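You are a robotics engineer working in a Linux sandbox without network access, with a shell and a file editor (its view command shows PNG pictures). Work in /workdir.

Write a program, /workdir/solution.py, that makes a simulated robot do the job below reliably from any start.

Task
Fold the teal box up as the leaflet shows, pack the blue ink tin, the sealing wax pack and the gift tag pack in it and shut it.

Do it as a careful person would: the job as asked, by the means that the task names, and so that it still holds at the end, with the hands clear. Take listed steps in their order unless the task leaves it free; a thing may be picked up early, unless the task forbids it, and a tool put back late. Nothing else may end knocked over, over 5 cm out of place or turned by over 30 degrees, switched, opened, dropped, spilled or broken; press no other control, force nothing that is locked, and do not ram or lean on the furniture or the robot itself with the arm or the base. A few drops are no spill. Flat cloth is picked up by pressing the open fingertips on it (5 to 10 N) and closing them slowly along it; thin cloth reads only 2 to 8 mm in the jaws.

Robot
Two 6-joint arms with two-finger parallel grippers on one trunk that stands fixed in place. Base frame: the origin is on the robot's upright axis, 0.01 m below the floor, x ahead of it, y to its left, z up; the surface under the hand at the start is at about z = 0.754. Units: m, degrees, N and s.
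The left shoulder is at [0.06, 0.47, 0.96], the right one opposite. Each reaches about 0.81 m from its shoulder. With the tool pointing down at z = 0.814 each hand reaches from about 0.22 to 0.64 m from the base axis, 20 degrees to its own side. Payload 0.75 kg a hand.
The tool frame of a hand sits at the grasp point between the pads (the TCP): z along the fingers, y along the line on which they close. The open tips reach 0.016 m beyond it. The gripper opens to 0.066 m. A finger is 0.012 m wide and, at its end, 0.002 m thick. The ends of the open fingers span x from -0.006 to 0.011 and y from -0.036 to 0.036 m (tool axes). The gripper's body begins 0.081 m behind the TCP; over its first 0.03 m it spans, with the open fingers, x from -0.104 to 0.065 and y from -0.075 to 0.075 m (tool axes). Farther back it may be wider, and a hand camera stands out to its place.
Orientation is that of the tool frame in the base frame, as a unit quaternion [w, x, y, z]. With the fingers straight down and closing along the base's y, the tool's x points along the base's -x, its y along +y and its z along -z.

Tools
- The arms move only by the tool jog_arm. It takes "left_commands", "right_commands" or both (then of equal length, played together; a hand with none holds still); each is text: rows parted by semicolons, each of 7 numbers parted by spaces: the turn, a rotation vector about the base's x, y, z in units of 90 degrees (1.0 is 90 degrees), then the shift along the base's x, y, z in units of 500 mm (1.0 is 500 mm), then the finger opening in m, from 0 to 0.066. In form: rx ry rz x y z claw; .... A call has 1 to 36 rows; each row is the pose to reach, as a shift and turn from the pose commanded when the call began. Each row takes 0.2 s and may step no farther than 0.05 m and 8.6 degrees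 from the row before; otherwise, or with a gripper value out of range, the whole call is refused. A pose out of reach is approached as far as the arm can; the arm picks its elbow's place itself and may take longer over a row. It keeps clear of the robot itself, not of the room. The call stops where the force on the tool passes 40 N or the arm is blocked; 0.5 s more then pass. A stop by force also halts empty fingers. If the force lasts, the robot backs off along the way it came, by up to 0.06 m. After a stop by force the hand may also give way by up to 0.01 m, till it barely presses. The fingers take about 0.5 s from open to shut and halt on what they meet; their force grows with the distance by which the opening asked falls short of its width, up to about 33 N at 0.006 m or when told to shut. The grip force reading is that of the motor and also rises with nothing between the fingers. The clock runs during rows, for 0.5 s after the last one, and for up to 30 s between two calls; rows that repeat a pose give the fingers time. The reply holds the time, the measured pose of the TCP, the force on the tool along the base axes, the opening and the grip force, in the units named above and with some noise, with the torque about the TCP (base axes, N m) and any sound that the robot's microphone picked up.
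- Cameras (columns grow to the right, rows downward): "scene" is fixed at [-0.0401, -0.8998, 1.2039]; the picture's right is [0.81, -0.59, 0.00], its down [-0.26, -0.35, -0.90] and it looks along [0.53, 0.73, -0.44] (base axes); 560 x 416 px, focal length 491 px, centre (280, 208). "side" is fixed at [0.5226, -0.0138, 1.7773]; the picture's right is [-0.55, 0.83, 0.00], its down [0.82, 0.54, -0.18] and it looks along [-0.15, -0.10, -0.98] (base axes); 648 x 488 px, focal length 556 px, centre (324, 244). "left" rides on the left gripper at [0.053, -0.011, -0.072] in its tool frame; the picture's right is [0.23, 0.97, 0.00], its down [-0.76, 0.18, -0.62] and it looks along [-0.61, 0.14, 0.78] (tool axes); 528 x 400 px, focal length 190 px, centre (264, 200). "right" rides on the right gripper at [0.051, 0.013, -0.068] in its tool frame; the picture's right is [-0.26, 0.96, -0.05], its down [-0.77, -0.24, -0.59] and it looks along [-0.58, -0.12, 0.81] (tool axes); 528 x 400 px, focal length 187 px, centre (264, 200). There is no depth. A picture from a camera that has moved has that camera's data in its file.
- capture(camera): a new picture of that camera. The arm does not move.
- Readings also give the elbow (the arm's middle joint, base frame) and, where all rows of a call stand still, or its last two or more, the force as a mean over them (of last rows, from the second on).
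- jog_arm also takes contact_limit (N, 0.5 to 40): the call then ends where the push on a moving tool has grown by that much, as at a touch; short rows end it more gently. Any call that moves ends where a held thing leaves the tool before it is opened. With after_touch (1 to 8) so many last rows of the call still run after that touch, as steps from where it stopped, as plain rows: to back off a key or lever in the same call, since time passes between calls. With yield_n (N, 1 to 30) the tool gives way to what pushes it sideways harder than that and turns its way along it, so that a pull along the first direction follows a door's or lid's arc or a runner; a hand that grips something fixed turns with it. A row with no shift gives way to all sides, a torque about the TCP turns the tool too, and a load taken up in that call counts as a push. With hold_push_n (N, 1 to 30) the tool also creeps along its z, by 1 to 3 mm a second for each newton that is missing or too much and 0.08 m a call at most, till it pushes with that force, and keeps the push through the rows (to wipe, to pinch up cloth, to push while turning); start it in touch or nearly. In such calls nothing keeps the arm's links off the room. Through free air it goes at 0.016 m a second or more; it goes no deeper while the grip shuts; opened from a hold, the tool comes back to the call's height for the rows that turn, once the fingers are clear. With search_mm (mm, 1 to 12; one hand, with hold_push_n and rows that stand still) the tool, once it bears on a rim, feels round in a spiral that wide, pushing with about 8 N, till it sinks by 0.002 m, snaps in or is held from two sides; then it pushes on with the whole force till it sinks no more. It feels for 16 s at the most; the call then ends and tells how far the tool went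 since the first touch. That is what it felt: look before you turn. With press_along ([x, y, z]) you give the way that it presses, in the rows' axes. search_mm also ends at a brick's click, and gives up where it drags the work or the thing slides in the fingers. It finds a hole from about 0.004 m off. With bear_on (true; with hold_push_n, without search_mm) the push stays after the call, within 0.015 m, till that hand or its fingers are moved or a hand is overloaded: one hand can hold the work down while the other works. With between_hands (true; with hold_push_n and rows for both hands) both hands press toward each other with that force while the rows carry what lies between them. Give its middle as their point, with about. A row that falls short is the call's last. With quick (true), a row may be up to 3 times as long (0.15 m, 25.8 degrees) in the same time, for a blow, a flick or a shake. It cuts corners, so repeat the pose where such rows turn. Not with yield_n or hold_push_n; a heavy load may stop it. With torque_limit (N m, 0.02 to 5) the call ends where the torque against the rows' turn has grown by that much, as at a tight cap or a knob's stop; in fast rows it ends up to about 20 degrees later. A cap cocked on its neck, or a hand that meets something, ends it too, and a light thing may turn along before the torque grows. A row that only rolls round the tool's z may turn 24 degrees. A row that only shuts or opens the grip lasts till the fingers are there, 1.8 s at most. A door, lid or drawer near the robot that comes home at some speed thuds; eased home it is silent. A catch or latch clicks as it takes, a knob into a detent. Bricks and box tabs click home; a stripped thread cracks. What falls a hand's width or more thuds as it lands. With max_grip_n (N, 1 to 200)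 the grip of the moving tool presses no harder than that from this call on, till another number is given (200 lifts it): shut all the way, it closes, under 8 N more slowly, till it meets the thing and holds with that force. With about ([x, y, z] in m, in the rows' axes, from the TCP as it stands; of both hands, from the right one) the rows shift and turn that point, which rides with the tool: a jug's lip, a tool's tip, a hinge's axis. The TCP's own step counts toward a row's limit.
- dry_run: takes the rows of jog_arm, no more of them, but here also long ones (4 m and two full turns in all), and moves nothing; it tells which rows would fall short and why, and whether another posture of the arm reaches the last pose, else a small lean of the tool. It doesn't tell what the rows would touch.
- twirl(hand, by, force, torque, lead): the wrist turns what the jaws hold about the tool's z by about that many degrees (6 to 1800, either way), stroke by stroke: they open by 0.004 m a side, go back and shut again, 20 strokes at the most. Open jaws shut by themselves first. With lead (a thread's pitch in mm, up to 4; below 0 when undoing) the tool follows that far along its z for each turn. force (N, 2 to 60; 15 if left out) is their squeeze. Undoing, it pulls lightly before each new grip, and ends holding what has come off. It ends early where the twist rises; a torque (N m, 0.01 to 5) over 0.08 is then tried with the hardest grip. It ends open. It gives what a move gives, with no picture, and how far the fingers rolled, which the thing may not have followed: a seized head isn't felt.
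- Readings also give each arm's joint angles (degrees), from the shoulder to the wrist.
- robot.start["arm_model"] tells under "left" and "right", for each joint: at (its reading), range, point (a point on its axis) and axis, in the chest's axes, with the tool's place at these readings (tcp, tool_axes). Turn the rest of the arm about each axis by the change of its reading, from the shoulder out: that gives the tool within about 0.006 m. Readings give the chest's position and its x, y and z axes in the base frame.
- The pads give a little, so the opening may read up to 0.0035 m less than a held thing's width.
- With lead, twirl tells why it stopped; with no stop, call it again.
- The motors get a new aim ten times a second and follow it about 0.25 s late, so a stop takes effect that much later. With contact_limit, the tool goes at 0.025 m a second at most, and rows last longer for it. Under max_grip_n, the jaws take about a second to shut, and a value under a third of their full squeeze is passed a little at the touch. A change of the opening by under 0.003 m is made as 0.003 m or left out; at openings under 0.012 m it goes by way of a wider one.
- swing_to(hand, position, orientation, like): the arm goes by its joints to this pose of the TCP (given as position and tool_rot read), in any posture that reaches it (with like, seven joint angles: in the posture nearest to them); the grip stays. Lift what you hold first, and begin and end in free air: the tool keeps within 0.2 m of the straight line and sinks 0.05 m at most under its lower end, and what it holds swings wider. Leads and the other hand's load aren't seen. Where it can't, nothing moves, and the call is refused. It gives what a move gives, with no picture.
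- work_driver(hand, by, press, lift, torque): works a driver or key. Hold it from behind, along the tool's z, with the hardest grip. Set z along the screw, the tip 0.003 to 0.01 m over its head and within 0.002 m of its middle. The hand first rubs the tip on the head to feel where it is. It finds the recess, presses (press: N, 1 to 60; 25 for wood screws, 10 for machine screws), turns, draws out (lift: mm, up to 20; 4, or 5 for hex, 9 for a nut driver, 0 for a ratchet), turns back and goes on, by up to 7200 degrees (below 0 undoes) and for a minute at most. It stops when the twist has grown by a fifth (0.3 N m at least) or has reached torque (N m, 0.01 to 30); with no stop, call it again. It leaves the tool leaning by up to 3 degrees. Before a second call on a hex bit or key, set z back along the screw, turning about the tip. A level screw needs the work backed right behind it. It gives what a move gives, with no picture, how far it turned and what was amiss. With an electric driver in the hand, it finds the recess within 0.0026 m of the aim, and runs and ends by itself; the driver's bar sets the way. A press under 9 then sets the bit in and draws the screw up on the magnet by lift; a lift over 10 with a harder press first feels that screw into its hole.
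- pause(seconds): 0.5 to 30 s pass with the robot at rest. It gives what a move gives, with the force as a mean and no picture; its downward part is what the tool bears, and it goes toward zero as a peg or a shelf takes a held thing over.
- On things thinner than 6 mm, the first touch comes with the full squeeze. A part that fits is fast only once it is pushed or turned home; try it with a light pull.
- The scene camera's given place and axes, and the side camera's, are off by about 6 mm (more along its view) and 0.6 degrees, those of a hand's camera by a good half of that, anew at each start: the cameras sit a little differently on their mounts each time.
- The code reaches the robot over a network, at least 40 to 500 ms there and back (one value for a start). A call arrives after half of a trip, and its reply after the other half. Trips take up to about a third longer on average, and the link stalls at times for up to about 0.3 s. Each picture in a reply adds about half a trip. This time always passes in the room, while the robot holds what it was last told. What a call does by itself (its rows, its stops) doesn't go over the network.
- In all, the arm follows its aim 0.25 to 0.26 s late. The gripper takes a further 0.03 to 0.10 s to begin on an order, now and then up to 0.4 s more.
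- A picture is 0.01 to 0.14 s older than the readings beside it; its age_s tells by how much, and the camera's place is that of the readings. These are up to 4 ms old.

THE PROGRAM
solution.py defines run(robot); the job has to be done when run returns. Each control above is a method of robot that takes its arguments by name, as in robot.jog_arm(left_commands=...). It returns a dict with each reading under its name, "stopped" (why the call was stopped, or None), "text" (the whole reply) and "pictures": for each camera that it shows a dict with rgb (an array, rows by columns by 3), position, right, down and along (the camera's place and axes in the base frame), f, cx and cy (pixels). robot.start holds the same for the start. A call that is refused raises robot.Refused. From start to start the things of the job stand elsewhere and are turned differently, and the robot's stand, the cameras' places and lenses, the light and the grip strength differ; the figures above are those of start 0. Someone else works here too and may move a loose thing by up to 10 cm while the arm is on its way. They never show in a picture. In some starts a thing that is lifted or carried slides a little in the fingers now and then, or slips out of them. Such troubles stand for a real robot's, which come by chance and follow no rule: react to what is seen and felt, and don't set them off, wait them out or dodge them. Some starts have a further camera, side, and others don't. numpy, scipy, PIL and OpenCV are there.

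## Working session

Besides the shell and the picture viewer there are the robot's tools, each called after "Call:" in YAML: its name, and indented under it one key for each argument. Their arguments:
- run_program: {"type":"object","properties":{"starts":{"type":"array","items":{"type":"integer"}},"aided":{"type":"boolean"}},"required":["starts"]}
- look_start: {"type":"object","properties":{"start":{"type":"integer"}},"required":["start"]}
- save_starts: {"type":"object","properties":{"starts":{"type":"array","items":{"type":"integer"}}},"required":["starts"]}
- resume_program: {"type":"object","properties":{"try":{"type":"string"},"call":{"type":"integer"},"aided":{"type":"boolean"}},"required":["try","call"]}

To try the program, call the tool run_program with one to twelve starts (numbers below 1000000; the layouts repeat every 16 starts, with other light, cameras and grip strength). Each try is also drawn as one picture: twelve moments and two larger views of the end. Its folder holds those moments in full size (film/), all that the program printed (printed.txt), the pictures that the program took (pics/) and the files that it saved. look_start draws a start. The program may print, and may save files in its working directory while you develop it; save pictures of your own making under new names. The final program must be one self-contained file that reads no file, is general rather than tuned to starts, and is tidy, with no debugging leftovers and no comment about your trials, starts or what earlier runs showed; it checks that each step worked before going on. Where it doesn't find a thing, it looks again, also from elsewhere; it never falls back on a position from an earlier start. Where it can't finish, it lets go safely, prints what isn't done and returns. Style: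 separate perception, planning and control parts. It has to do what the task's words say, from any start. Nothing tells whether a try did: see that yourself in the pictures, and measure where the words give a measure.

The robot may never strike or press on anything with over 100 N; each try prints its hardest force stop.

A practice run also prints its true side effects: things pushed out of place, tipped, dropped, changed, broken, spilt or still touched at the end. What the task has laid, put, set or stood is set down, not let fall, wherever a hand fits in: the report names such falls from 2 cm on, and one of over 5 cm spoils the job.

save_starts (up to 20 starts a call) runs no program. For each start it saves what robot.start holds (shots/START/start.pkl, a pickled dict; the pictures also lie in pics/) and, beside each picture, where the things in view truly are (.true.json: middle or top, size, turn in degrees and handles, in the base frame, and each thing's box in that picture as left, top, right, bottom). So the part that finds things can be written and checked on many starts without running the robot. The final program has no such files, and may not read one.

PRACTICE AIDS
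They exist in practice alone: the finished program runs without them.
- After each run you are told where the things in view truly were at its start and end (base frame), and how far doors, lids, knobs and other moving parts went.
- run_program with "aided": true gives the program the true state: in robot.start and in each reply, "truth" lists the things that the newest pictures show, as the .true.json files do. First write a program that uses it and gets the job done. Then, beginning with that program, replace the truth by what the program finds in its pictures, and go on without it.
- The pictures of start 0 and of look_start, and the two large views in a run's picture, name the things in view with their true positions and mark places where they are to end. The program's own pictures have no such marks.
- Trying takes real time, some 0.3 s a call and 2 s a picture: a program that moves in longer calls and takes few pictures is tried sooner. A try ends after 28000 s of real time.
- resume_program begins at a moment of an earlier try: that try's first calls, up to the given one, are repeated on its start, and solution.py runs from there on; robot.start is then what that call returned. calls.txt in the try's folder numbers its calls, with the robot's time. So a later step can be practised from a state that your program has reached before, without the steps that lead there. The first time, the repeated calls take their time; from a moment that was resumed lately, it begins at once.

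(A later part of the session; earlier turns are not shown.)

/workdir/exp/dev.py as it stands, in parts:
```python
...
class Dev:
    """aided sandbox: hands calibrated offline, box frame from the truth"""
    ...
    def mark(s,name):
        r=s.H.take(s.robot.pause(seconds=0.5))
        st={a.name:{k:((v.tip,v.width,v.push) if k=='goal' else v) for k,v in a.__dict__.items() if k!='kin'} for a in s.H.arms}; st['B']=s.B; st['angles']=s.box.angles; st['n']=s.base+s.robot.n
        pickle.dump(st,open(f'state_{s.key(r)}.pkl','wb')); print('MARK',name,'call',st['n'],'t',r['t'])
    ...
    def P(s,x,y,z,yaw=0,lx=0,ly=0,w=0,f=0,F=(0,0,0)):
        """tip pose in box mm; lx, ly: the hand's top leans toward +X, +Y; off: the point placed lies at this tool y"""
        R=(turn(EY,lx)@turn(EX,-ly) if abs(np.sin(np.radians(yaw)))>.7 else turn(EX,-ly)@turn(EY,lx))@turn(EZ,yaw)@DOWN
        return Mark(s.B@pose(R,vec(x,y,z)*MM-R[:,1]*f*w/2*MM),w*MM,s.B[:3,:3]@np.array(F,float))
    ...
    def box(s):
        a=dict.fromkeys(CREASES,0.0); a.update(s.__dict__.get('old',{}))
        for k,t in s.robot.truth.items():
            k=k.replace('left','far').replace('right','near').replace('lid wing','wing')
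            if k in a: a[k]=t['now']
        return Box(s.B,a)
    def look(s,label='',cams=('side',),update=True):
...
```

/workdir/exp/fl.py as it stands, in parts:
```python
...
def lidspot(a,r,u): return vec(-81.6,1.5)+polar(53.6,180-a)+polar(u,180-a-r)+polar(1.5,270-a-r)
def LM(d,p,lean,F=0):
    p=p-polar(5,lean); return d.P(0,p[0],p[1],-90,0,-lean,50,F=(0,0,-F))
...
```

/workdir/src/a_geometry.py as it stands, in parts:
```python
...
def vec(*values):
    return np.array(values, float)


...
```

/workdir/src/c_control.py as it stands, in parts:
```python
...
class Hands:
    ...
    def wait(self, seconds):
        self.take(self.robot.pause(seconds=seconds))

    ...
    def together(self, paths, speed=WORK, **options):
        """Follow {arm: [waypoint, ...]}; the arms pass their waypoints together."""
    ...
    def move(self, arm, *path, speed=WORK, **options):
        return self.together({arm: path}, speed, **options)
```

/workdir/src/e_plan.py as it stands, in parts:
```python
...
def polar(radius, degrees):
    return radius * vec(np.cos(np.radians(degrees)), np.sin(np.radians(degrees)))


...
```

```bash
cd /workdir && cat exp/fl.py exp/e17.py; cat mk last py lib.py show.py
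```

```text
def drag(d,x,y,yaw):
    H=d.H; P=d.P
    def pins(z,F): return {d.L:P(0,165,z+2,-90,0,25,60,F=(0,0,-F)),d.R:P(0,-200,z,90,0,0,60,F=(0,0,-F))}
    seq=lambda l:{a:[p[a] for p in l] for a in H.arms}
    H.together(seq([pins(40,0)]),H.FAST); H.together(seq([pins(3,0),pins(3,6)]))
    B0=d.B; B1=pose(turn(EZ,yaw),(x,y,B0[2,3])); l=[]; want={a:(B1@inverse(B0)@a.tip)[:3,3] for a in H.arms}
    for s in np.linspace(0,1,6): d.B=between(B0,B1,s); l.append(pins(3,6))
    H.together(seq(l))
    for k in range(2):
        e={a:(want[a]-a.tip[:3,3])*[1,1,0] for a in H.arms}; print('miss',[v[:2]*1000 for v in e.values()])
        H.together({a:[Mark(pose(None,e[a])@a.goal.tip,a.goal.width,a.goal.push)] for a in H.arms})
    H.together({a:[Mark(a.tip,a.goal.width,a.goal.push),Mark(a.tip,a.goal.width),Mark(pose(None,EZ*.04)@a.tip,a.goal.width)] for a in H.arms}); d.look('dragged')
    H.together({d.L:[P(0,330,150,-90,0,0,60)],d.R:[P(0,-150,90,90,0,0,60)]},H.FAST)
def fold(d,arm,name,goal,last,along=0,flipped=False,hold=10):
    H=d.H; d.only=[arm]
    flipped=min((False,True),key=lambda fl:abs(arm.joints_for(Fold(d.box,name,along,fl).mark(20,20,50).tip)[0][5]-arm.q[5]*.3))
    for k in range(8):
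        f=Fold(d.box,name,along,flipped)
        if name=='inner wall': f.angle+=d.box.angles['wall top']
        top=f.depth*np.sin(np.radians(min(f.angle,90)))+12
        if f.angle>goal: break
        if f.angle<20: a=min(14,63-f.depth); wo=min(66,f.span(a)+5); t=-np.degrees(2.9/f.span(a))
        elif f.angle<55:
            a=min(24,63-f.span(0)); wo=min(66,f.span(a)+6); t=0
            path=[f.mark(a,*p) for p in f.carry_edge(a,min(120,f.angle+75))]; back=path[:3:-1]
        else:
            a=min(f.depth-4,68-f.span(0)); wo=66; t=0
            path=[f.mark(a,15,min(66,a+24))]+[f.mark(a,*p) for p in f.carry_face(a,last)]; back=path[::-1]
        a0=min(a,wo-f.span(0)-4)
        H.move(arm,f.mark(a0,t,wo,0,max(top,70*(k==0))),f.mark(a0,t,wo,0,top),speed=H.FAST)
        H.move(arm,f.mark(a0,t,wo,0,max(top-20,4)),f.mark((a0+a)/2,t,wo,0,2),f.mark(a,t,wo,0),f.mark(a,t,wo))
        if f.angle<20:
            w=f.span(a); tw=list(f.carry_edge(a,f.angle+min(last,52),t))
            H.move(arm,f.mark(a,t,w,20,squeeze=8),speed=H.SLOW,max_grip_n=6)
            H.move(arm,f.mark(a,t+4,w,26,squeeze=8),speed=H.SLOW); F=np.clip(26+26-arm.force[2],22,31)
            H.move(arm,f.mark(a,t+6,w,F,squeeze=12),speed=H.SLOW,max_grip_n=14)
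            H.move(arm,*[f.mark(a,tt,ww-min(tt/8,4),F-tt/6,squeeze=9) for tt,ww in tw[2:]],speed=(0.01,4)); d.look('pinch '+name,(arm.name,'side'),False)
            t,w=tw[-1]; back=[f.mark(a,t,w+6,10),f.mark(a,t-20,66,10)]
        else:
            H.move(arm,*path,speed=(0.01,7)); d.look('fold '+name,(arm.name,'side'),False)
            if f.angle>=55: H.wait(hold)
        H.move(arm,*back,f.mark(a,0,66,5),f.mark(a,0,66,0),f.mark(a,0,66,0,8),f.mark(15,0,66,0,f.depth+12),speed=(0.012,7),max_grip_n=200); d.look('  rest',(arm.name,'side'))
    H.move(arm,f.mark(15,0,66,0,75),speed=H.FAST)
def pin(d,arm,x,y,lean,F=20,w=50,top=80,yaw=None):
    yaw=yaw or (90 if arm is d.R else -90)
    p=lambda z,F:d.P(x,y,z+5*abs(np.sin(np.radians(lean))),yaw,0,lean,w,F=(0,0,-F))
    d.H.swing(arm,p(top,0).tip); d.H.move(arm,p(top,0),p(15,0),speed=d.H.FAST); d.H.move(arm,p(3,0),p(3,F))
def unpin(d,arm,top=80):
    g=arm.goal; d.H.move(arm,Mark(g.tip,g.width),Mark(pose(None,EZ*top*MM)@g.tip,g.width),speed=(0.015,5))
def ear(d,arm,side,end,last=155,hold=8,h=30,r=36,wall=86):
    H=d.H; d.only=[arm]; name=f'{side} {end} ear'; s=1 if side=='far' else -1; e=1 if end=='front' else -1
    b0=d.box
    def M(th,wall,w,up=0,fl=0):
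        b=Box(d.B,b0.angles); b.angles[name]=th; b.angles[side+' side']=wall
        p=apply(b.place(name),vec(s*(94+h),e*(78.3+r),1.5)*MM)
        return Mark(pose(d.B[:3,:3]@turn(EZ,90+180*fl+s*e*th)@DOWN,p+EZ*up*MM),w*MM)
    def cost(fl):
        q=np.array([arm.joints_for(M(t,90,0,0,fl).tip)[0][5] for t in np.linspace(0,last,9)]); return abs(np.unwrap(q)).max()
    fl=min((0,1),key=cost)
    t0,w0=b0.angles[name],b0.angles[side+' side']
    H.swing(arm,M(t0,w0,30,50,fl).tip)
    H.move(arm,M(t0,w0,30,50,fl),M(t0,w0,30,0,fl),speed=H.FAST); H.move(arm,M(t0,w0,0,0,fl))
    H.move(arm,*[M(t,wall,0,0,fl) for t in np.linspace(t0,last,12)],speed=(.01,8)); d.look(name+' flip %d'%fl,(arm.name,'side'),False)
    H.wait(hold)
    H.move(arm,*[M(t,wall,0,0,fl) for t in np.linspace(last,95,5)],M(92,wall,25,0,fl),M(92,wall,25,50,fl),speed=(0.012,8)); d.look('  rest',(arm.name,'side'))
def slide(d,arm,side,x,y,yaw):
    H=d.H; d.only=[arm]; s=1 if side=='far' else -1
    p=apply(d.box.place(side+' side'),vec(s*126,0,1.5)*MM); T=pose(d.B[:3,:3]@turn(EZ,90 if arm is d.R else -90)@DOWN,p); up=pose(None,EZ*.05)
    H.swing(arm,up@T); H.move(arm,Mark(up@T,.03),Mark(T,.03),speed=H.FAST); H.move(arm,Mark(T,0))
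    T=pose(turn(EZ,yaw),(x,y,d.B[2,3]))@inverse(d.B)@T
    H.move(arm,Mark(T,0),Mark(T,.03),Mark(up@T,.03)); d.B=pose(turn(EZ,yaw),(x,y,d.B[2,3])); d.look('slid')
def rock(d,arm,side,y,hy,ang,hold=5):
    H=d.H; d.only=[arm]; s=1 if side=='far' else -1
    p=apply(d.box.place(side+' side'),vec(s*126,y,1.5)*MM); T=pose(d.B[:3,:3]@turn(EZ,90 if arm is d.R else -90)@DOWN,p); up=pose(None,EZ*.05)
    H.swing(arm,up@T); H.move(arm,Mark(up@T,.03),Mark(T,.03),speed=H.FAST); H.move(arm,Mark(T,0))
    C=d.B@pose(None,vec(0,hy,1.5)*MM)
    def A(a): return Mark(pose(turn(d.B[:3,0],-a*.5)@T[:3,:3],apply(C@pose(turn(EX,-a))@inverse(C),p)),0)
    H.move(arm,*[A(a) for a in np.linspace(0,ang,6)]); d.look('rocked',(arm.name,'scene','side'),False); H.wait(hold)
    H.move(arm,*[A(a) for a in np.linspace(ang,ang*.45,4)]); o=H.other(arm); g=o.goal; H.move(o,Mark(g.tip,g.width),Mark(pose(None,EZ*.03)@g.tip,g.width),Mark(pose(None,vec(0,.1,.1))@g.tip,g.width),speed=(.015,5))
    H.move(arm,*[A(a) for a in np.linspace(ang*.45,0,4)]); d.look('down',(),False)
    H.move(arm,Mark(T,.03),Mark(up@T,.03)); d.look('rest')
def front(d,arm,other,r=33,zo=30):
    H=d.H; d.only=[arm]; b=d.box; phi0=b.angles['front wall']
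    def spot(phi,rho,r=r): return vec(81.6,1.5)+polar(52.9,phi)+polar(6.8,phi+min(rho,90))+polar(r,phi+rho)+polar(1.5,phi+rho-90)
    def M(p,tau,w,sq=0,fl=None,F=0):
        m=p+polar(w/2,-tau); k=d.P(0,m[0],m[1],180*(flip if fl is None else fl),0,tau,w,F=(0,0,-F)); k.width-=sq*MM; return k
    flip=min((0,1),key=lambda fl:abs(arm.joints_for(M(vec(80,40),20,30,0,fl).tip)[0][5]))
    E=lambda phi:spot(phi,0,47)-polar(23,max(phi,68))+vec(2,0)
    p0=E(phi0)+vec(15,0)
    H.swing(arm,M(p0+vec(20,60),35,10).tip); H.move(arm,M(p0+vec(20,60),35,10),M(p0,35,10),speed=H.FAST)
    H.move(arm,*[M(E(p),min(45,35+(p-phi0)/2),10) for p in np.linspace(phi0,90,8)]); d.look('up',(arm.name,'scene','side'),False)
    for y,z,F in ((72,85,0),(62,81,1),(57,72,3),(57,63,4),(57,55,5)):
        H.move(arm,M(vec(y,z),42,66,F=F)); d.look('z %d'%z,(),False)
    H.wait(2); H.move(arm,M(vec(33,56),38,66,F=2)); d.look('in',(arm.name,other.name,'side'),False)
    q=vec(82.5,17)
    def N(rho):
        p=spot(91,rho,40); return M(p,max(4,-bearing(q-p)),np.linalg.norm(q-p),F=3)
    H.move(arm,N(92)); d.look('outer',(),False)
    unpin(d,other); H.move(other,d.P(0,-120,90,-90,0,-25,10),speed=H.FAST); d.look('unpinned',(),False)
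    for rho in (110,125,140,152):
        H.move(arm,N(rho-7),N(rho)); d.look('rho %d'%rho,(),False)
    def G(w,tau,F=0,z=14): return d.P(0,78.2,z,180*flip,0,tau,w,F=(0,0,-F))
    def say(l):
        a=d.box.angles; d.look(l+' %.1f %.1f %.1f'%(a['front wall'],a['wall top'],a['inner wall']),(),False)
    H.move(arm,G(10,4),G(0,4)); say('sq'); d.mark('closed')
    for k in range(3):
        H.move(arm,G(0,-6,6),G(0,-6,6),G(0,-6,6),speed=(0.004,1.5)); say('tilt')
        H.move(arm,G(15,-3,0),G(15,4,0)); say('open')
        H.move(arm,G(0,4)); say('sq')
    H.move(arm,M(vec(48,14),0,60),M(vec(48,80),0,60)); d.look('rest',(arm.name,other.name,'scene','side'))
def liftlid(d,arm,ang=50):
    H=d.H; d.only=[arm]; b0=d.box
    def M(a,w,up=0,fl=None):
        b=Box(d.B,b0.angles); b.angles['back wall']=a
        p=apply(b.place("lid flap"),vec(0,-288.2-22-up,1.5-min(a,4))*MM)
        return Mark(pose(d.B[:3,:3]@turn(EX,-a)@turn(EZ,180*(flip if fl is None else fl))@DOWN,p),w*MM)
    flip=min((0,1),key=lambda fl:abs(arm.joints_for(M(20,0,0,fl).tip)[0][5]))
    H.swing(arm,M(0,30,50).tip); H.move(arm,M(0,30,50),M(0,30),speed=H.FAST); H.move(arm,M(0,0))
    H.move(arm,*[M(a,0) for a in np.linspace(0,ang,8)],speed=(.015,5)); d.look('lid up',(arm.name,'scene','side'),False)
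    H.move(arm,*[M(a,0) for a in np.linspace(ang,ang*.5,4)],M(ang*.5,30),M(ang*.5,30,50),speed=(.015,5)); d.look('rest')
def lidspot(a,r,u): return vec(-81.6,1.5)+polar(53.6,180-a)+polar(u,180-a-r)+polar(1.5,270-a-r)
def LM(d,p,lean,F=0):
    p=p-polar(5,lean); return d.P(0,p[0],p[1],-90,0,-lean,50,F=(0,0,-F))
def shut(d,arm,other):
    H=d.H; d.only=[arm,other]; a0=d.box.angles['back wall']
    E=lambda a:lidspot(a,0,153)-polar(22,180-max(a,57))
    H.swing(arm,LM(d,E(a0)+vec(-30,100),50).tip)
    H.move(arm,LM(d,E(a0)+vec(-15,0),50),*[LM(d,E(a),50) for a in np.linspace(a0,90,8)],speed=(.012,5)); d.look('up',(arm.name,'scene','side'),False)
    for r in (15,30,45): H.move(arm,LM(d,lidspot(91,r,131),50-r*.3)); d.look('r %d'%r,(),False)
def hold(d,arm,s=-1):
    T=lambda z,w,F=0:d.P(s*94.5,45+max(0,z-60),z,-90,0,42,w,F=(0,0,-F))
    d.H.swing(arm,T(100,30).tip); d.H.move(arm,T(100,30),T(65,30),T(32,30),T(32,0),T(32,0,8)); return T
def run(robot):
    d=Dev(robot); H=d.H; R=d.R; L=d.L; P=d.P; d.only=[L]
    d.look(); H.swing(R,P(0,-250,120,0).tip)
    G=hold(d,L,1); d.look(); liftlid(d,R,58); d.mark('held')
    T=lambda y,z:P(0,y,z,-90,0,40,50)
    H.move(R,Mark(pose(None,vec(0,-.08,.05))@R.tip,.05))
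    shut(d,R,L); d.mark('half')
    H.move(R,LM(d,lidspot(91,62,115),32)); d.look('62',('left','scene'),False)
    H.move(L,G(32,0),G(32,20),G(60,20),G(130,20))
    H.move(R,LM(d,lidspot(91,68,110),30)); d.look('68',('left','scene'),False)
    H.move(L,T(100,85),T(80,85),T(66,82)); d.look('tuck',('left','scene'),False); d.mark('tuck')
    H.together({L:[T(70,68)],R:[LM(d,lidspot(91,78,110),30)]}); d.look('78',('left','scene'),False)
    H.move(L,T(100,80),T(160,110)); 
    for r,F in ((83,0),(90,0),(90,5),(90,12)): H.move(R,LM(d,lidspot(90,r,110),30,F)); d.look('r %d'%r,(),False)
    H.move(R,LM(d,lidspot(91,90,110),30),LM(d,lidspot(91,30,130),40)); d.look('end',('left','right','scene','side')); d.mark('end')
#!/bin/bash
cd /workdir; cat src/*.py exp/dev.py exp/fl.py exp/$1.py > solution.py; python3 -m py_compile solution.py
#!/bin/bash
cd /workdir; d=$(ls -dt runs/*/ | head -1); echo $d; cut -c1-260 $d/printed.txt
#!/bin/bash
PYTHONPATH=/workdir:$PYTHONPATH exec python3 "$@"
import pickle,glob,sys,json
from PIL import Image
for f in sorted(glob.glob('/workdir/src/*.py')): exec(compile(open(f).read(),f,'exec'))
np.set_printoptions(precision=2,suppress=True,linewidth=200)
def load(run):
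    out=[]
    with open(f'/workdir/runs/{run}/log.pkl','rb') as f:
        while True:
            try: out.append(pickle.load(f))
            except Exception: break
    files=sorted([f for f in glob.glob(f'/workdir/runs/{run}/pics/*.png')],key=lambda f:int(f.split('/')[-1].split('_')[0]))
    caps=[o for o in out if o[1]=='capture']
    for o,f in zip(caps,files[len(files)-len(caps):]):
        for p in o[3]['pictures'].values(): p['file']=f
    return out
def meas(r,h):
    q=r[h+'_tool_rot']; return pose(Rotation.from_quat(q[1:]+q[:1]).as_matrix(), r[h+'_position'])
def getpic(r):
    p=dict(list(r['pictures'].values())[0]); p['rgb']=np.array(Image.open(p['file']).convert('RGB')); return p
def trueframe(i):
    T={}
    for f in glob.glob(f'/workdir/shots/{i}/pics/*.true.json'):
        for t in json.load(open(f))['things']: T[t['name'].replace('teal box ','')]=t
    ref={'back wall':((0,-108.3),(0,-81.6)),'front wall':((0,108.1),(0,81.6)),'inner wall':((0,167.5),(0,141.3)),'left side':((120.5,0),(94,0)),'right side':((-120.5,0),(-94,0)),'wall top':((0,138),(0,134.5)),
    'left back ear':((120.5,-107.5),(121.3,-78.3)),'right back ear':((-120.5,-107.5),(-121.3,-78.3)),'left front ear':((120.5,107.5),(121.3,78.3)),'right front ear':((-120.5,107.5),(-121.3,78.3))}
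    A=[];B=[]
    for n,(c,p) in ref.items():
        if n in T: A+=[c,p];B+=[T[n]['centre'],T[n]['pivot']]
    A=np.array(A)/1000;B=np.array(B);a=A[:,0]+1j*A[:,1];b=B[:,0]+1j*B[:,1]
    ang=np.angle(np.sum((b-b.mean())*np.conj(a-a.mean()))); o=b.mean()-a.mean()*np.exp(1j*ang)
    z=(sum(T['teal box']['foot_top_z'])+T['teal box']['centre'][2])/3-0.0015
    return pose(rot(EZ*ang),[o.real,o.imag,z]),T
"""show.py RUN|last cols cams [first last]: pictures of a run, fixed cameras cropped round the box"""
from lib import *
import os
run=sys.argv[1]
if run=='last': run=max(glob.glob('/workdir/runs/*/log.pkl'),key=os.path.getmtime).split('/')[-2]
cols=int(sys.argv[2]); cams=sys.argv[3].split(','); 
L=load(run); c=trueframe(int(run.split('start')[1].split('_')[0])%16)[0][:3,3]+[0,float(os.environ.get('DY',0)),0.04]; ims=[]
W=int(os.environ.get('W',400)); Hh=int(W*.76); span=float(os.environ.get('SPAN',0.19))
for n,name,kw,r,note in L:
    for t in r.get('truth') or []:
        if t['name']=='teal box': c=np.array(t['centre'])+[0,float(os.environ.get('DY',0)),0.04]
    if name=='capture' and kw['camera'] in cams:
        p=getpic(r); im=p['rgb']
        if kw['camera'] in ('scene','side'):
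            d=c-p['position']; z=d@p['along']; u=p['cx']+p['f']*(d@p['right'])/z; v=p['cy']+p['f']*(d@p['down'])/z; s=W/(2*span*p['f']/z)
            a=0 if kw['camera']=='scene' else np.degrees(np.arctan2(p['right'][0],-p['right'][1]))
            M=cv2.getRotationMatrix2D((u,v),a,s); M[:,2]+=[W/2-u,Hh/2-v]
            im=cv2.warpAffine(im,M,(W,Hh),flags=cv2.INTER_CUBIC)
        else: im=cv2.resize(im,(W,Hh),interpolation=cv2.INTER_AREA)
        im=(255*(im/255.)**0.75).astype('u1'); cv2.putText(im,str(n),(3,14),0,0.5,(255,255,0),1); ims.append(im)
if len(sys.argv)>4: ims=eval('ims['+sys.argv[4]+']') if ':' in sys.argv[4] else [ims[int(i)] for i in sys.argv[4].split(',')]
while len(ims)%cols: ims.append(ims[0]*0)
Image.fromarray(np.vstack([np.hstack(ims[i:i+cols]) for i in range(0,len(ims),cols)])).save('/workdir/tmp/m.png')
```

```bash
cd /workdir && ./last; W=400 SPAN=0.19 DY=0 ./py show.py last 3 scene,left,right
```

```text
runs/045_start1/
495  LS=89 RS=89 LBE=89 RBE=91 FW=90 WT=88 IW=91 LW=97 RW=95 | box 0 0 0.0  | l e -0 -1 2 w40 g0 F 0 -0 -3
499  FL=92 | box 1 0 -0.2  | l e 0 -3 6 w2 g33 F 1 -1 13
506 lid up BW=51 LID=10 FL=86 | box -1 -0 -0.1  | r e -1 3 -2 w2 g33 F -4 -4 -3
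508 rest BW=14 LID=-1 FL=88 | box -1 -0 -0.1  | r e 0 -1 -0 w30 g0 F 1 -1 -4
MARK held call 509 t 828.0
515 up BW=83 LID=9 | box 0 0 -0.1  | r e 2 -1 2 w48 g0 F -3 -2 0 | l e -0 -4 5 w2 g33 F -1 -0 14
516 r 15 BW=90 LID=15 | box 0 0 -0.1  | r e 2 -2 1 w48 g0 F -3 -5 0 | l e -0 -4 5 w2 g33 F -0 1 13
517 r 30 LID=30 | box 0 0 -0.1  | r e 3 -1 1 w48 g0 F -4 -5 1 | l e -0 -4 5 w2 g32 F 0 1 14
518 r 45 LID=45 | box -0 0 -0.2  | r e 3 -1 1 w49 g0 F -3 -5 1 | l e -0 -4 5 w2 g33 F -1 -0 14
MARK half call 519 t 848.5
522 62 LBE=90 LID=53 FL=86 | box 2 5 -1.4  | r e 5 3 20 w50 g3 F -10 -18 24 | l e 3 -1 5 w2 g33 F 1 4 13
526 68 LID=66 FL=32 | box -0 11 -1.4  | r e 2 2 3 w48 g0 F -3 -4 3 | l e -1 0 0 w20 g0 F 6 -6 -2
529 tuck LID=72 FL=68 | box -10 -17 0.0  | r e 2 1 2 w48 g0 F -2 -4 1 | l e 2 1 -1 w51 g0 F -5 7 2
MARK tuck call 530 t 863.8
533 78 LID=82 FL=50 | box -10 -17 -0.2  | r e 2 1 0 w48 g0 F -3 -5 4 | l e -1 -0 -1 w51 g0 F 0 -2 2
535 r 83 LID=85 FL=46 | box -9 -17 -0.3  | r e 2 1 2 w48 g0 F 2 1 4 | l e -0 1 -0 w51 g0 F 4 -4 -4
536 r 90 LID=88 FL=4 | box -8 -15 -0.6  | r e 3 2 7 w49 g0 F -0 -4 12 | l e -0 1 -0 w51 g0 F 3 -5 -3
537 r 90 FL=2 | box -8 -15 -0.4  | r e 3 2 7 w49 g0 F 1 -4 19 | l e -0 1 -0 w51 g0 F 3 -4 -3
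538 r 90 FL=-5 | box -8 -15 -0.4  | r e 3 2 7 w48 g0 F -0 -2 21 | l e -0 1 -0 w51 g0 F 4 -4 -4
543 end RBE=88 BW=74 LID=56 FL=16 | box -10 -13 0.0  | r e 0 -0 -0 w48 g0 F 4 4 -2 | l e -0 1 -0 w51 g0 F 4 -4 -3
MARK end call 544 t 879.8
```

View /workdir/tmp/m.png

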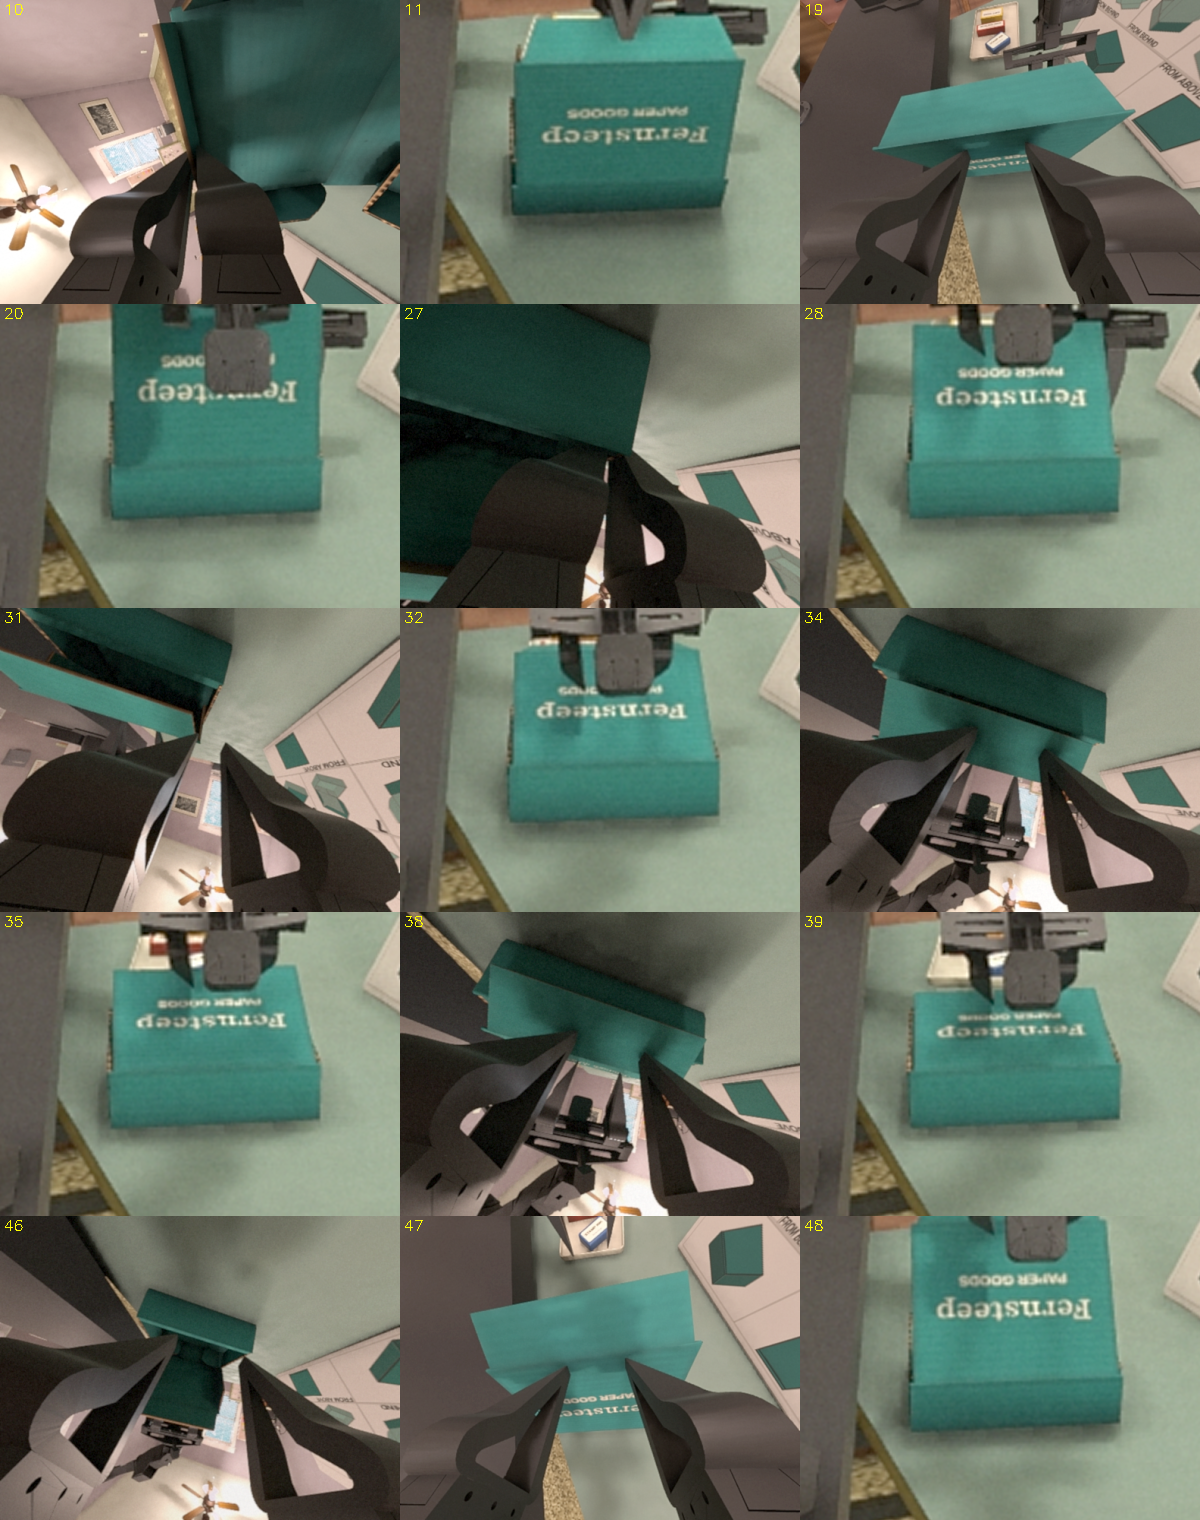

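```bash
cd /workdir && cat > exp/e18.py <<'E'
def run(robot):
    d=Dev(robot); H=d.H; R=d.R; L=d.L; P=d.P; d.only=[R,L]
    d.look()
    G=lambda y,z,w,F=0:P(94.5,y,z,-90,0,42,w,F=(0,0,-F))
    T=lambda y,z:P(0,y,z,-90,0,45,50)
    H.move(L,G(45,32,0),G(45,32,20),G(68,62,20),G(130,75,20)); d.look('free',('left','scene'))
    H.move(L,T(125,85))
    H.move(R,LM(d,lidspot(91,62,115),32),LM(d,lidspot(91,68,110),30)); d.look('68',('left','scene')); d.mark('68')
    H.move(L,T(100,85),T(80,85),T(68,82)); d.look('tuck',('left','scene'),False)
    H.together({L:[T(70,68)],R:[LM(d,lidspot(91,78,110),30)]}); d.look('78',('left','scene'),False)
    H.move(L,T(100,80),T(160,110)); d.look('away',(),False); d.mark('tuck')
    for r,F in ((83,0),(90,0),(90,5),(90,12)): H.move(R,LM(d,lidspot(90,r,110),30,F)); d.look('r %d'%r,(),False)
    H.move(R,LM(d,lidspot(91,90,110),30),LM(d,lidspot(91,30,130),40)); d.look('end',('left','right','scene','side')); d.mark('end')
E
./mk e18
```

```text
(no output)
```

Call:
resume_program:
  try: "045_start1"
  call: 519
  aided: true

```text
start 1: the program ran to its end; ended at 881 s after 27 calls; force stops 0; side effects: order box lid is still touched; picture: runs/046_start1/film.png
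truly, at the start (base frame, m): teal box middle [0.333, -0.059, 0.753], turned -173.0 degrees; blue ink tin middle [0.344, 0.212, 0.765], turned 32.0 degrees; teal box inside top [0.333, -0.061, 0.755], turned -173.0 degrees; sealing wax pack middle [0.328, 0.29, 0.766], turned -6.0 degrees; gift tag pack middle [0.337, 0.364, 0.764], turned 171.0 degrees; teal box front wall middle [0.32, 0.048, 0.753], turned to -0.0 degrees (shut 90.0, open 0.0); teal box wall top middle [0.317, 0.078, 0.753], turned to -0.0 degrees (shut 90.0, open 0.0); teal box left front ear middle [0.44, 0.062, 0.753], turned to -0.0 degrees (shut 90.0, open 0.0); teal box inner wall middle [0.313, 0.107, 0.753], turned to -0.0 degrees (shut 90.0, open 0.0); teal box left side middle [0.453, -0.045, 0.753], turned to 0.0 degrees (shut 90.0, open 0.0); teal box right front ear middle [0.201, 0.033, 0.753], turned to -0.0 degrees (shut 90.0, open 0.0); teal box right side middle [0.213, -0.073, 0.753], turned to 0.0 degrees (shut 90.0, open 0.0); teal box back wall middle [0.346, -0.167, 0.753], turned to -0.0 degrees (shut 90.0, open 0.0); teal box left back ear middle [0.465, -0.152, 0.753], turned to 0.0 degrees (shut 90.0, open 0.0); teal box right back ear middle [0.226, -0.18, 0.753], turned to 0.0 degrees (shut 90.0, open 0.0); picking tray middle [0.342, 0.292, 0.758], turned -7.0 degrees
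truly, at the end (base frame, m): teal box middle [0.331, -0.115, 0.753], turned 179.0 degrees; blue ink tin middle [0.344, 0.212, 0.765], turned 32.0 degrees; sealing wax pack middle [0.328, 0.29, 0.766], turned -6.0 degrees; gift tag pack middle [0.337, 0.364, 0.764], turned 171.0 degrees; teal box lid flap middle [0.331, -0.106, 0.913], turned to 92.7 degrees (shut 90.0, open 0.0); teal box lid middle [0.33, -0.169, 0.865], turned to 55.9 degrees (shut 90.0, open 0.0); teal box left lid wing middle [0.417, -0.152, 0.856], turned to 97.4 degrees (shut 90.0, open 0.0); teal box wall top middle [0.332, -0.036, 0.806], turned to 88.0 degrees (shut 90.0, open 0.0); teal box front wall middle [0.332, -0.033, 0.78], turned to 89.5 degrees (shut 90.0, open 0.0); teal box inner wall middle [0.332, -0.04, 0.78], turned to 91.2 degrees (shut 90.0, open 0.0); teal box back wall middle [0.329, -0.205, 0.778], turned to 70.5 degrees (shut 90.0, open 0.0); teal box right back ear middle [0.264, -0.192, 0.78], turned to 88.4 degrees (shut 90.0, open 0.0); teal box left back ear middle [0.394, -0.195, 0.78], turned to 89.4 degrees (shut 90.0, open 0.0); teal box right side middle [0.237, -0.113, 0.78], turned to 89.5 degrees (shut 90.0, open 0.0); teal box left side middle [0.425, -0.117, 0.78], turned to 90.3 degrees (shut 90.0, open 0.0); picking tray middle [0.342, 0.292, 0.758], turned -7.0 degrees
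truly, parts that move: teal box front wall turns from 90 (shut) to 0 (open) degrees: -0 at the start, -0 to 89.5 on the way, 89.5 at the end; teal box wall top turns from 90 (shut) to 0 (open) degrees: -0 at the start, -0 to 88.1 on the way, 88 at the end; teal box left front ear turns from 90 (shut) to 0 (open) degrees: -0 at the start, -0 to -0 on the way, -0 at the end; teal box inner wall turns from 90 (shut) to 0 (open) degrees: -0 at the start, -0 to 91.2 on the way, 91.2 at the end; teal box left side turns from 90 (shut) to 0 (open) degrees: 0 at the start, 0 to 90.3 on the way, 90.3 at the end; teal box right front ear turns from 90 (shut) to 0 (open) degrees: -0 at the start, -0 to -0 on the way, -0 at the end; teal box right side turns from 90 (shut) to 0 (open) degrees: 0 at the start, 0 to 89.5 on the way, 89.5 at the end; teal box back wall turns from 90 (shut) to 0 (open) degrees: -0 at the start, -0 to 90.5 on the way, 70.5 at the end
520  LS=90 RS=89 LBE=90 FW=90 WT=88 IW=91 BW=90 LID=45 LW=97 RW=95 FL=88 | box -0 0 -0.2  | r e 3 -0 1 w49 g0 F -4 -5 1 | l e -0 -4 5 w2 g33 F -1 1 13
523 free RBE=91 | box -0 5 0.1  | r e 3 0 2 w48 g0 F -3 -4 0 | l e 1 1 -1 w19 g0 F 6 -5 -3
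527 68 LID=68 | box -0 0 -0.3  | r e 2 1 4 w48 g0 F -2 -4 4 | l e 1 -0 -1 w51 g0 F 5 -5 -3
MARK 68 call 528 t 861.2
531 tuck FL=108 | box -0 0 0.0  | r e 2 2 3 w48 g0 F -3 -3 3 | l e 2 1 -0 w51 g0 F -3 5 4
534 78 LID=79 FL=104 | box 0 -2 -0.3  | r e 3 -0 3 w48 g0 F -3 -4 3 | l e 1 1 -2 w51 g0 F -1 1 1
535 away FL=97 | box 0 -2 -0.3  | r e 3 0 2 w48 g0 F -3 -4 3 | l e -0 1 -0 w51 g0 F 4 -5 -4
MARK tuck call 536 t 870.9
537 r 83 LID=84 FL=95 | box 0 -1 -0.4  | r e 1 -0 1 w48 g0 F 1 -0 2 | l e -0 1 -0 w51 g0 F 4 -5 -3
538 r 90 LID=91 FL=92 | box 1 -1 -0.6  | r e 1 -1 2 w49 g0 F 1 -2 4 | l e -0 1 -0 w51 g0 F 4 -5 -3
539 r 90  | box 1 -1 -0.6  | r e 1 -1 1 w48 g0 F 1 -0 7 | l e -0 1 -0 w51 g0 F 3 -4 -3
540 r 90  | box 1 -1 -0.6  | r e 1 -1 1 w48 g0 F 1 -1 15 | l e -0 1 -0 w51 g0 F 4 -4 -4
545 end RBE=88 BW=70 LID=56 | box 1 1 0.1  | r e -1 0 -0 w48 g0 F 4 4 -2 | l e -0 1 -0 w51 g0 F 4 -5 -4
MARK end call 546 t 881.4
```

```bash
cd /workdir && cat > exp/e19.py <<'E'
def run(robot):
    d=Dev(robot); H=d.H; R=d.R; L=d.L; P=d.P; d.only=[R]
    def say(l):
        a=d.box.angles; d.look(l+' BW %.1f LID %.1f FL %.1f W %.1f %.1f'%(a['back wall'],a['lid'],a['lid flap'],a['far wing'],a['near wing']),(),False)
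    d.look('',('left','right','scene','side'))
    H.move(R,LM(d,lidspot(90,80,125),30),LM(d,lidspot(90,84,143),20)); say('84')
    for r,F in ((86,0),(88,0),(89,0),(90,0),(90,5),(90,12),(90,20),(90,30)):
        H.move(R,LM(d,lidspot(90,r,143),20,F)); H.wait(1); say('r %d F %d'%(r,F))
    d.look('',('left','right','scene','side'),False); d.mark('pressed')
    H.wait(30); H.wait(30); say('held')
    for r in (90,88,86,84,82,80,76,70):
        H.move(R,LM(d,lidspot(90,r,143),20)); say('r %d'%r)
    H.move(R,LM(d,lidspot(91,30,130),40)); d.look('end',('left','right','scene','side'))
E
./mk e19
```

```text
(no output)
```

Call:
resume_program:
  try: "046_start1"
  call: 536
  aided: true

```text
start 1: the program ran to its end; ended at 972 s after 41 calls; force stops 0; side effects: order box lid is still touched; picture: runs/047_start1/film.png
truly, at the start (base frame, m): teal box middle [0.333, -0.059, 0.753], turned -173.0 degrees; blue ink tin middle [0.344, 0.212, 0.765], turned 32.0 degrees; teal box inside top [0.333, -0.061, 0.755], turned -173.0 degrees; sealing wax pack middle [0.328, 0.29, 0.766], turned -6.0 degrees; gift tag pack middle [0.337, 0.364, 0.764], turned 171.0 degrees; teal box front wall middle [0.32, 0.048, 0.753], turned to -0.0 degrees (shut 90.0, open 0.0); teal box wall top middle [0.317, 0.078, 0.753], turned to -0.0 degrees (shut 90.0, open 0.0); teal box left front ear middle [0.44, 0.062, 0.753], turned to -0.0 degrees (shut 90.0, open 0.0); teal box inner wall middle [0.313, 0.107, 0.753], turned to -0.0 degrees (shut 90.0, open 0.0); teal box left side middle [0.453, -0.045, 0.753], turned to 0.0 degrees (shut 90.0, open 0.0); teal box right front ear middle [0.201, 0.033, 0.753], turned to -0.0 degrees (shut 90.0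, open 0.0); teal box right side middle [0.213, -0.073, 0.753], turned to 0.0 degrees (shut 90.0, open 0.0); teal box back wall middle [0.346, -0.167, 0.753], turned to -0.0 degrees (shut 90.0, open 0.0); teal box left back ear middle [0.465, -0.152, 0.753], turned to 0.0 degrees (shut 90.0, open 0.0); teal box right back ear middle [0.226, -0.18, 0.753], turned to 0.0 degrees (shut 90.0, open 0.0); picking tray middle [0.342, 0.292, 0.758], turned -7.0 degrees
truly, at the end (base frame, m): teal box middle [0.329, -0.092, 0.753], turned 179.0 degrees; blue ink tin middle [0.344, 0.212, 0.765], turned 32.0 degrees; sealing wax pack middle [0.328, 0.29, 0.766], turned -6.0 degrees; gift tag pack middle [0.337, 0.364, 0.764], turned 171.0 degrees; teal box lid flap middle [0.329, -0.103, 0.922], turned to 92.6 degrees (shut 90.0, open 0.0); teal box lid middle [0.327, -0.159, 0.867], turned to 56.5 degrees (shut 90.0, open 0.0); teal box wall top middle [0.331, -0.013, 0.806], turned to 88.0 degrees (shut 90.0, open 0.0); teal box left lid wing middle [0.415, -0.142, 0.86], turned to 97.3 degrees (shut 90.0, open 0.0); teal box front wall middle [0.331, -0.01, 0.78], turned to 89.5 degrees (shut 90.0, open 0.0); teal box inner wall middle [0.331, -0.017, 0.78], turned to 91.2 degrees (shut 90.0, open 0.0); teal box back wall middle [0.327, -0.186, 0.777], turned to 63.3 degrees (shut 90.0, open 0.0); teal box right back ear middle [0.262, -0.169, 0.78], turned to 88.4 degrees (shut 90.0, open 0.0); teal box left back ear middle [0.392, -0.172, 0.78], turned to 89.3 degrees (shut 90.0, open 0.0); teal box right side middle [0.235, -0.09, 0.78], turned to 89.6 degrees (shut 90.0, open 0.0); teal box left side middle [0.423, -0.094, 0.78], turned to 90.2 degrees (shut 90.0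, open 0.0); picking tray middle [0.342, 0.292, 0.758], turned -7.0 degrees
truly, parts that move: teal box front wall turns from 90 (shut) to 0 (open) degrees: -0 at the start, -0 to 89.5 on the way, 89.5 at the end; teal box wall top turns from 90 (shut) to 0 (open) degrees: -0 at the start, -0 to 88.1 on the way, 88 at the end; teal box left front ear turns from 90 (shut) to 0 (open) degrees: -0 at the start, -0 to -0 on the way, -0 at the end; teal box inner wall turns from 90 (shut) to 0 (open) degrees: -0 at the start, -0 to 91.2 on the way, 91.2 at the end; teal box left side turns from 90 (shut) to 0 (open) degrees: 0 at the start, 0 to 90.3 on the way, 90.2 at the end; teal box right front ear turns from 90 (shut) to 0 (open) degrees: -0 at the start, -0 to -0 on the way, -0 at the end; teal box right side turns from 90 (shut) to 0 (open) degrees: 0 at the start, 0 to 89.6 on the way, 89.6 at the end; teal box back wall turns from 90 (shut) to 0 (open) degrees: -0 at the start, -0 to 90.5 on the way, 63.3 at the end
540  LS=90 RS=89 FW=90 WT=88 BW=90 LID=79 LW=97 RW=95 FL=97 | box 0 -2 -0.3  | r e 3 0 2 w48 g0 F -2 -4 2
541 84 BW 90.5 LID 82.9 FL 95.5 W 97.4 94.7 LID=83 FL=96 | box -1 26 0.3  | r e 1 0 1 w49 g0 F -4 -6 2
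543 r 86 F 0 BW 90.4 LID 85.7 FL 93.8 W 97.4 94.7 LID=86 FL=94 | box -1 26 0.1  | r e 1 -0 0 w48 g0 F -2 -3 3
545 r 88 F 0 BW 90.4 LID 88.3 FL 92.5 W 97.4 94.7 LID=88 | box -1 26 0.1  | r e 1 0 1 w48 g0 F 1 1 3
547 r 89 F 0 BW 90.4 LID 89.6 FL 92.4 W 97.4 94.7  | box -1 26 0.1  | r e 1 -0 1 w48 g0 F 0 -0 3
549 r 90 F 0 BW 90.5 LID 90.7 FL 92.4 W 97.4 94.7 LID=91 | box -1 26 0.1  | r e 1 -0 1 w48 g0 F 0 1 4
551 r 90 F 5 BW 89.6 LID 92.9 FL 91.3 W 97.4 94.7 LID=93 FL=91 | box -2 25 0.4  | r e 0 -2 -2 w48 g0 F -2 -2 8
553 r 90 F 12 BW 89.8 LID 92.7 FL 91.5 W 97.4 94.7  | box -2 25 0.3  | r e 0 -2 -2 w48 g0 F 1 -2 14
555 r 90 F 20 BW 89.6 LID 93.0 FL 91.1 W 97.4 94.7  | box -2 25 0.3  | r e 0 -2 -2 w48 g0 F -0 -2 22
557 r 90 F 30 BW 89.6 LID 93.0 FL 90.9 W 97.4 94.7  | box -2 25 0.3  | r e 0 -2 -2 w48 g0 F 2 2 32
561  IW=91 | box -2 25 0.3  | r e 0 -2 -2 w48 g0 F 2 2 32
MARK pressed call 562 t 897.5
564 held BW 89.6 LID 93.0 FL 89.0 W 97.4 94.7 FL=89 | box -2 25 0.3  | r e 0 -2 -2 w48 g0 F 3 2 34
565 r 90 BW 89.8 LID 91.4 FL 89.4 W 97.4 94.7  | box -2 25 0.3  | r e 1 1 1 w48 g0 F 1 -1 -3
566 r 88 BW 88.3 LID 90.3 FL 89.4 W 97.4 94.7 BW=88 LID=90 | box -2 25 0.3  | r e 1 1 1 w48 g0 F 1 0 -3
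567 r 86 BW 87.3 LID 88.0 FL 90.6 W 97.4 94.7 LID=88 FL=91 | box -2 25 0.3  | r e 1 2 3 w48 g0 F 2 3 -3
568 r 84 BW 87.2 LID 86.6 FL 91.4 W 97.4 94.7  | box -2 25 0.3  | r e -0 2 0 w48 g0 F 0 0 -4
569 r 82 BW 86.9 LID 84.1 FL 92.4 W 97.4 94.7 LID=84 FL=92 | box -2 25 0.3  | r e -0 1 1 w48 g0 F 1 2 -3
570 r 80 BW 86.7 LID 81.5 FL 92.9 W 97.4 94.7 BW=87 LID=82 | box -2 25 0.3  | r e 2 1 1 w48 g0 F 1 2 -3
571 r 76 BW 86.1 LID 77.3 FL 92.7 W 97.4 94.7 LID=77 | box -2 25 0.3  | r e -0 1 0 w48 g0 F 0 0 -3
572 r 70 BW 85.2 LID 71.4 FL 92.6 W 97.4 94.7 LID=71 | box -2 26 0.3  | r e -1 0 -1 w48 g0 F 3 3 -2
577 end LBE=89 RBE=88 BW=63 LID=56 | box -2 26 0.3  | r e -1 1 -1 w48 g0 F 5 4 -2
```

```bash
cd /workdir && cat > exp/e20.py <<'E'
def run(robot):
    d=Dev(robot); H=d.H; R=d.R; L=d.L; P=d.P; d.only=[R,L]
    def say(l):
        a=d.box.angles; d.look(l+' BW %.1f LID %.1f FL %.1f W %.1f %.1f'%(a['back wall'],a['lid'],a['lid flap'],a['far wing'],a['near wing']),(),False)
    d.look()
    G=lambda y,z,w,F=0:P(94.5,y,z,-90,0,42,w,F=(0,0,-F))
    T=lambda y,z:P(0,y,z,-90,0,45,50)
    H.move(L,G(45,32,0),G(45,32,20),G(68,62,20),G(130,75,20)); d.look('free',('scene','side'))
    # bend the flap out
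    def fs(r,f,u): return vec(-81.6,55)+polar(153,90-r)+polar(u,90-r-f)
    def FG(r,f,u,w,lean): p=fs(r,f,u); return P(0,p[0],p[1],-90,0,lean,w)
    H.move(L,P(0,130,80,-90,0,75,50),P(0,45,110,-90,0,75,50))
    H.move(L,*[FG(45,f+8,35,50,75) for f in (85,70,55,40,30)]); d.look('bent',('left','scene'))
    H.move(L,FG(45,60,35,50,75),FG(45,80,60,50,75),T(130,85)); d.look('rest',('left','side'))
    H.move(R,LM(d,lidspot(91,62,115),32),LM(d,lidspot(91,66,110),30)); d.look('66',('left','side')); d.mark('66')
    f0=d.box.angles['lid flap']
    def E(r,f,out=0): p=fs(r,f,44)-polar(14,68)+vec(5+out,-2); return T(*p)
    H.move(L,E(66,f0,15),*[E(66,f) for f in np.linspace(f0,85,5)]); say('85')
    H.move(L,T(76,70),T(67,78)); d.look('tuck',('left','side'),False)
    H.together({L:[T(70,68)],R:[LM(d,lidspot(91,78,110),30)]}); say('78')
    H.move(L,T(100,80),T(160,110)); d.look('away',('left','side')); d.mark('tuck')
    for r,F in ((83,0),(88,0),(90,0),(90,8)): H.move(R,LM(d,lidspot(90,r,110),30,F)); say('r %d'%r)
    H.move(R,LM(d,lidspot(91,90,110),30),LM(d,lidspot(91,30,130),40)); say('off')
    for k in range(3): H.wait(10); say('wait')
    d.look('end',('left','right','scene','side')); d.mark('end')
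E
./mk e20
```

```text
(no output)
```

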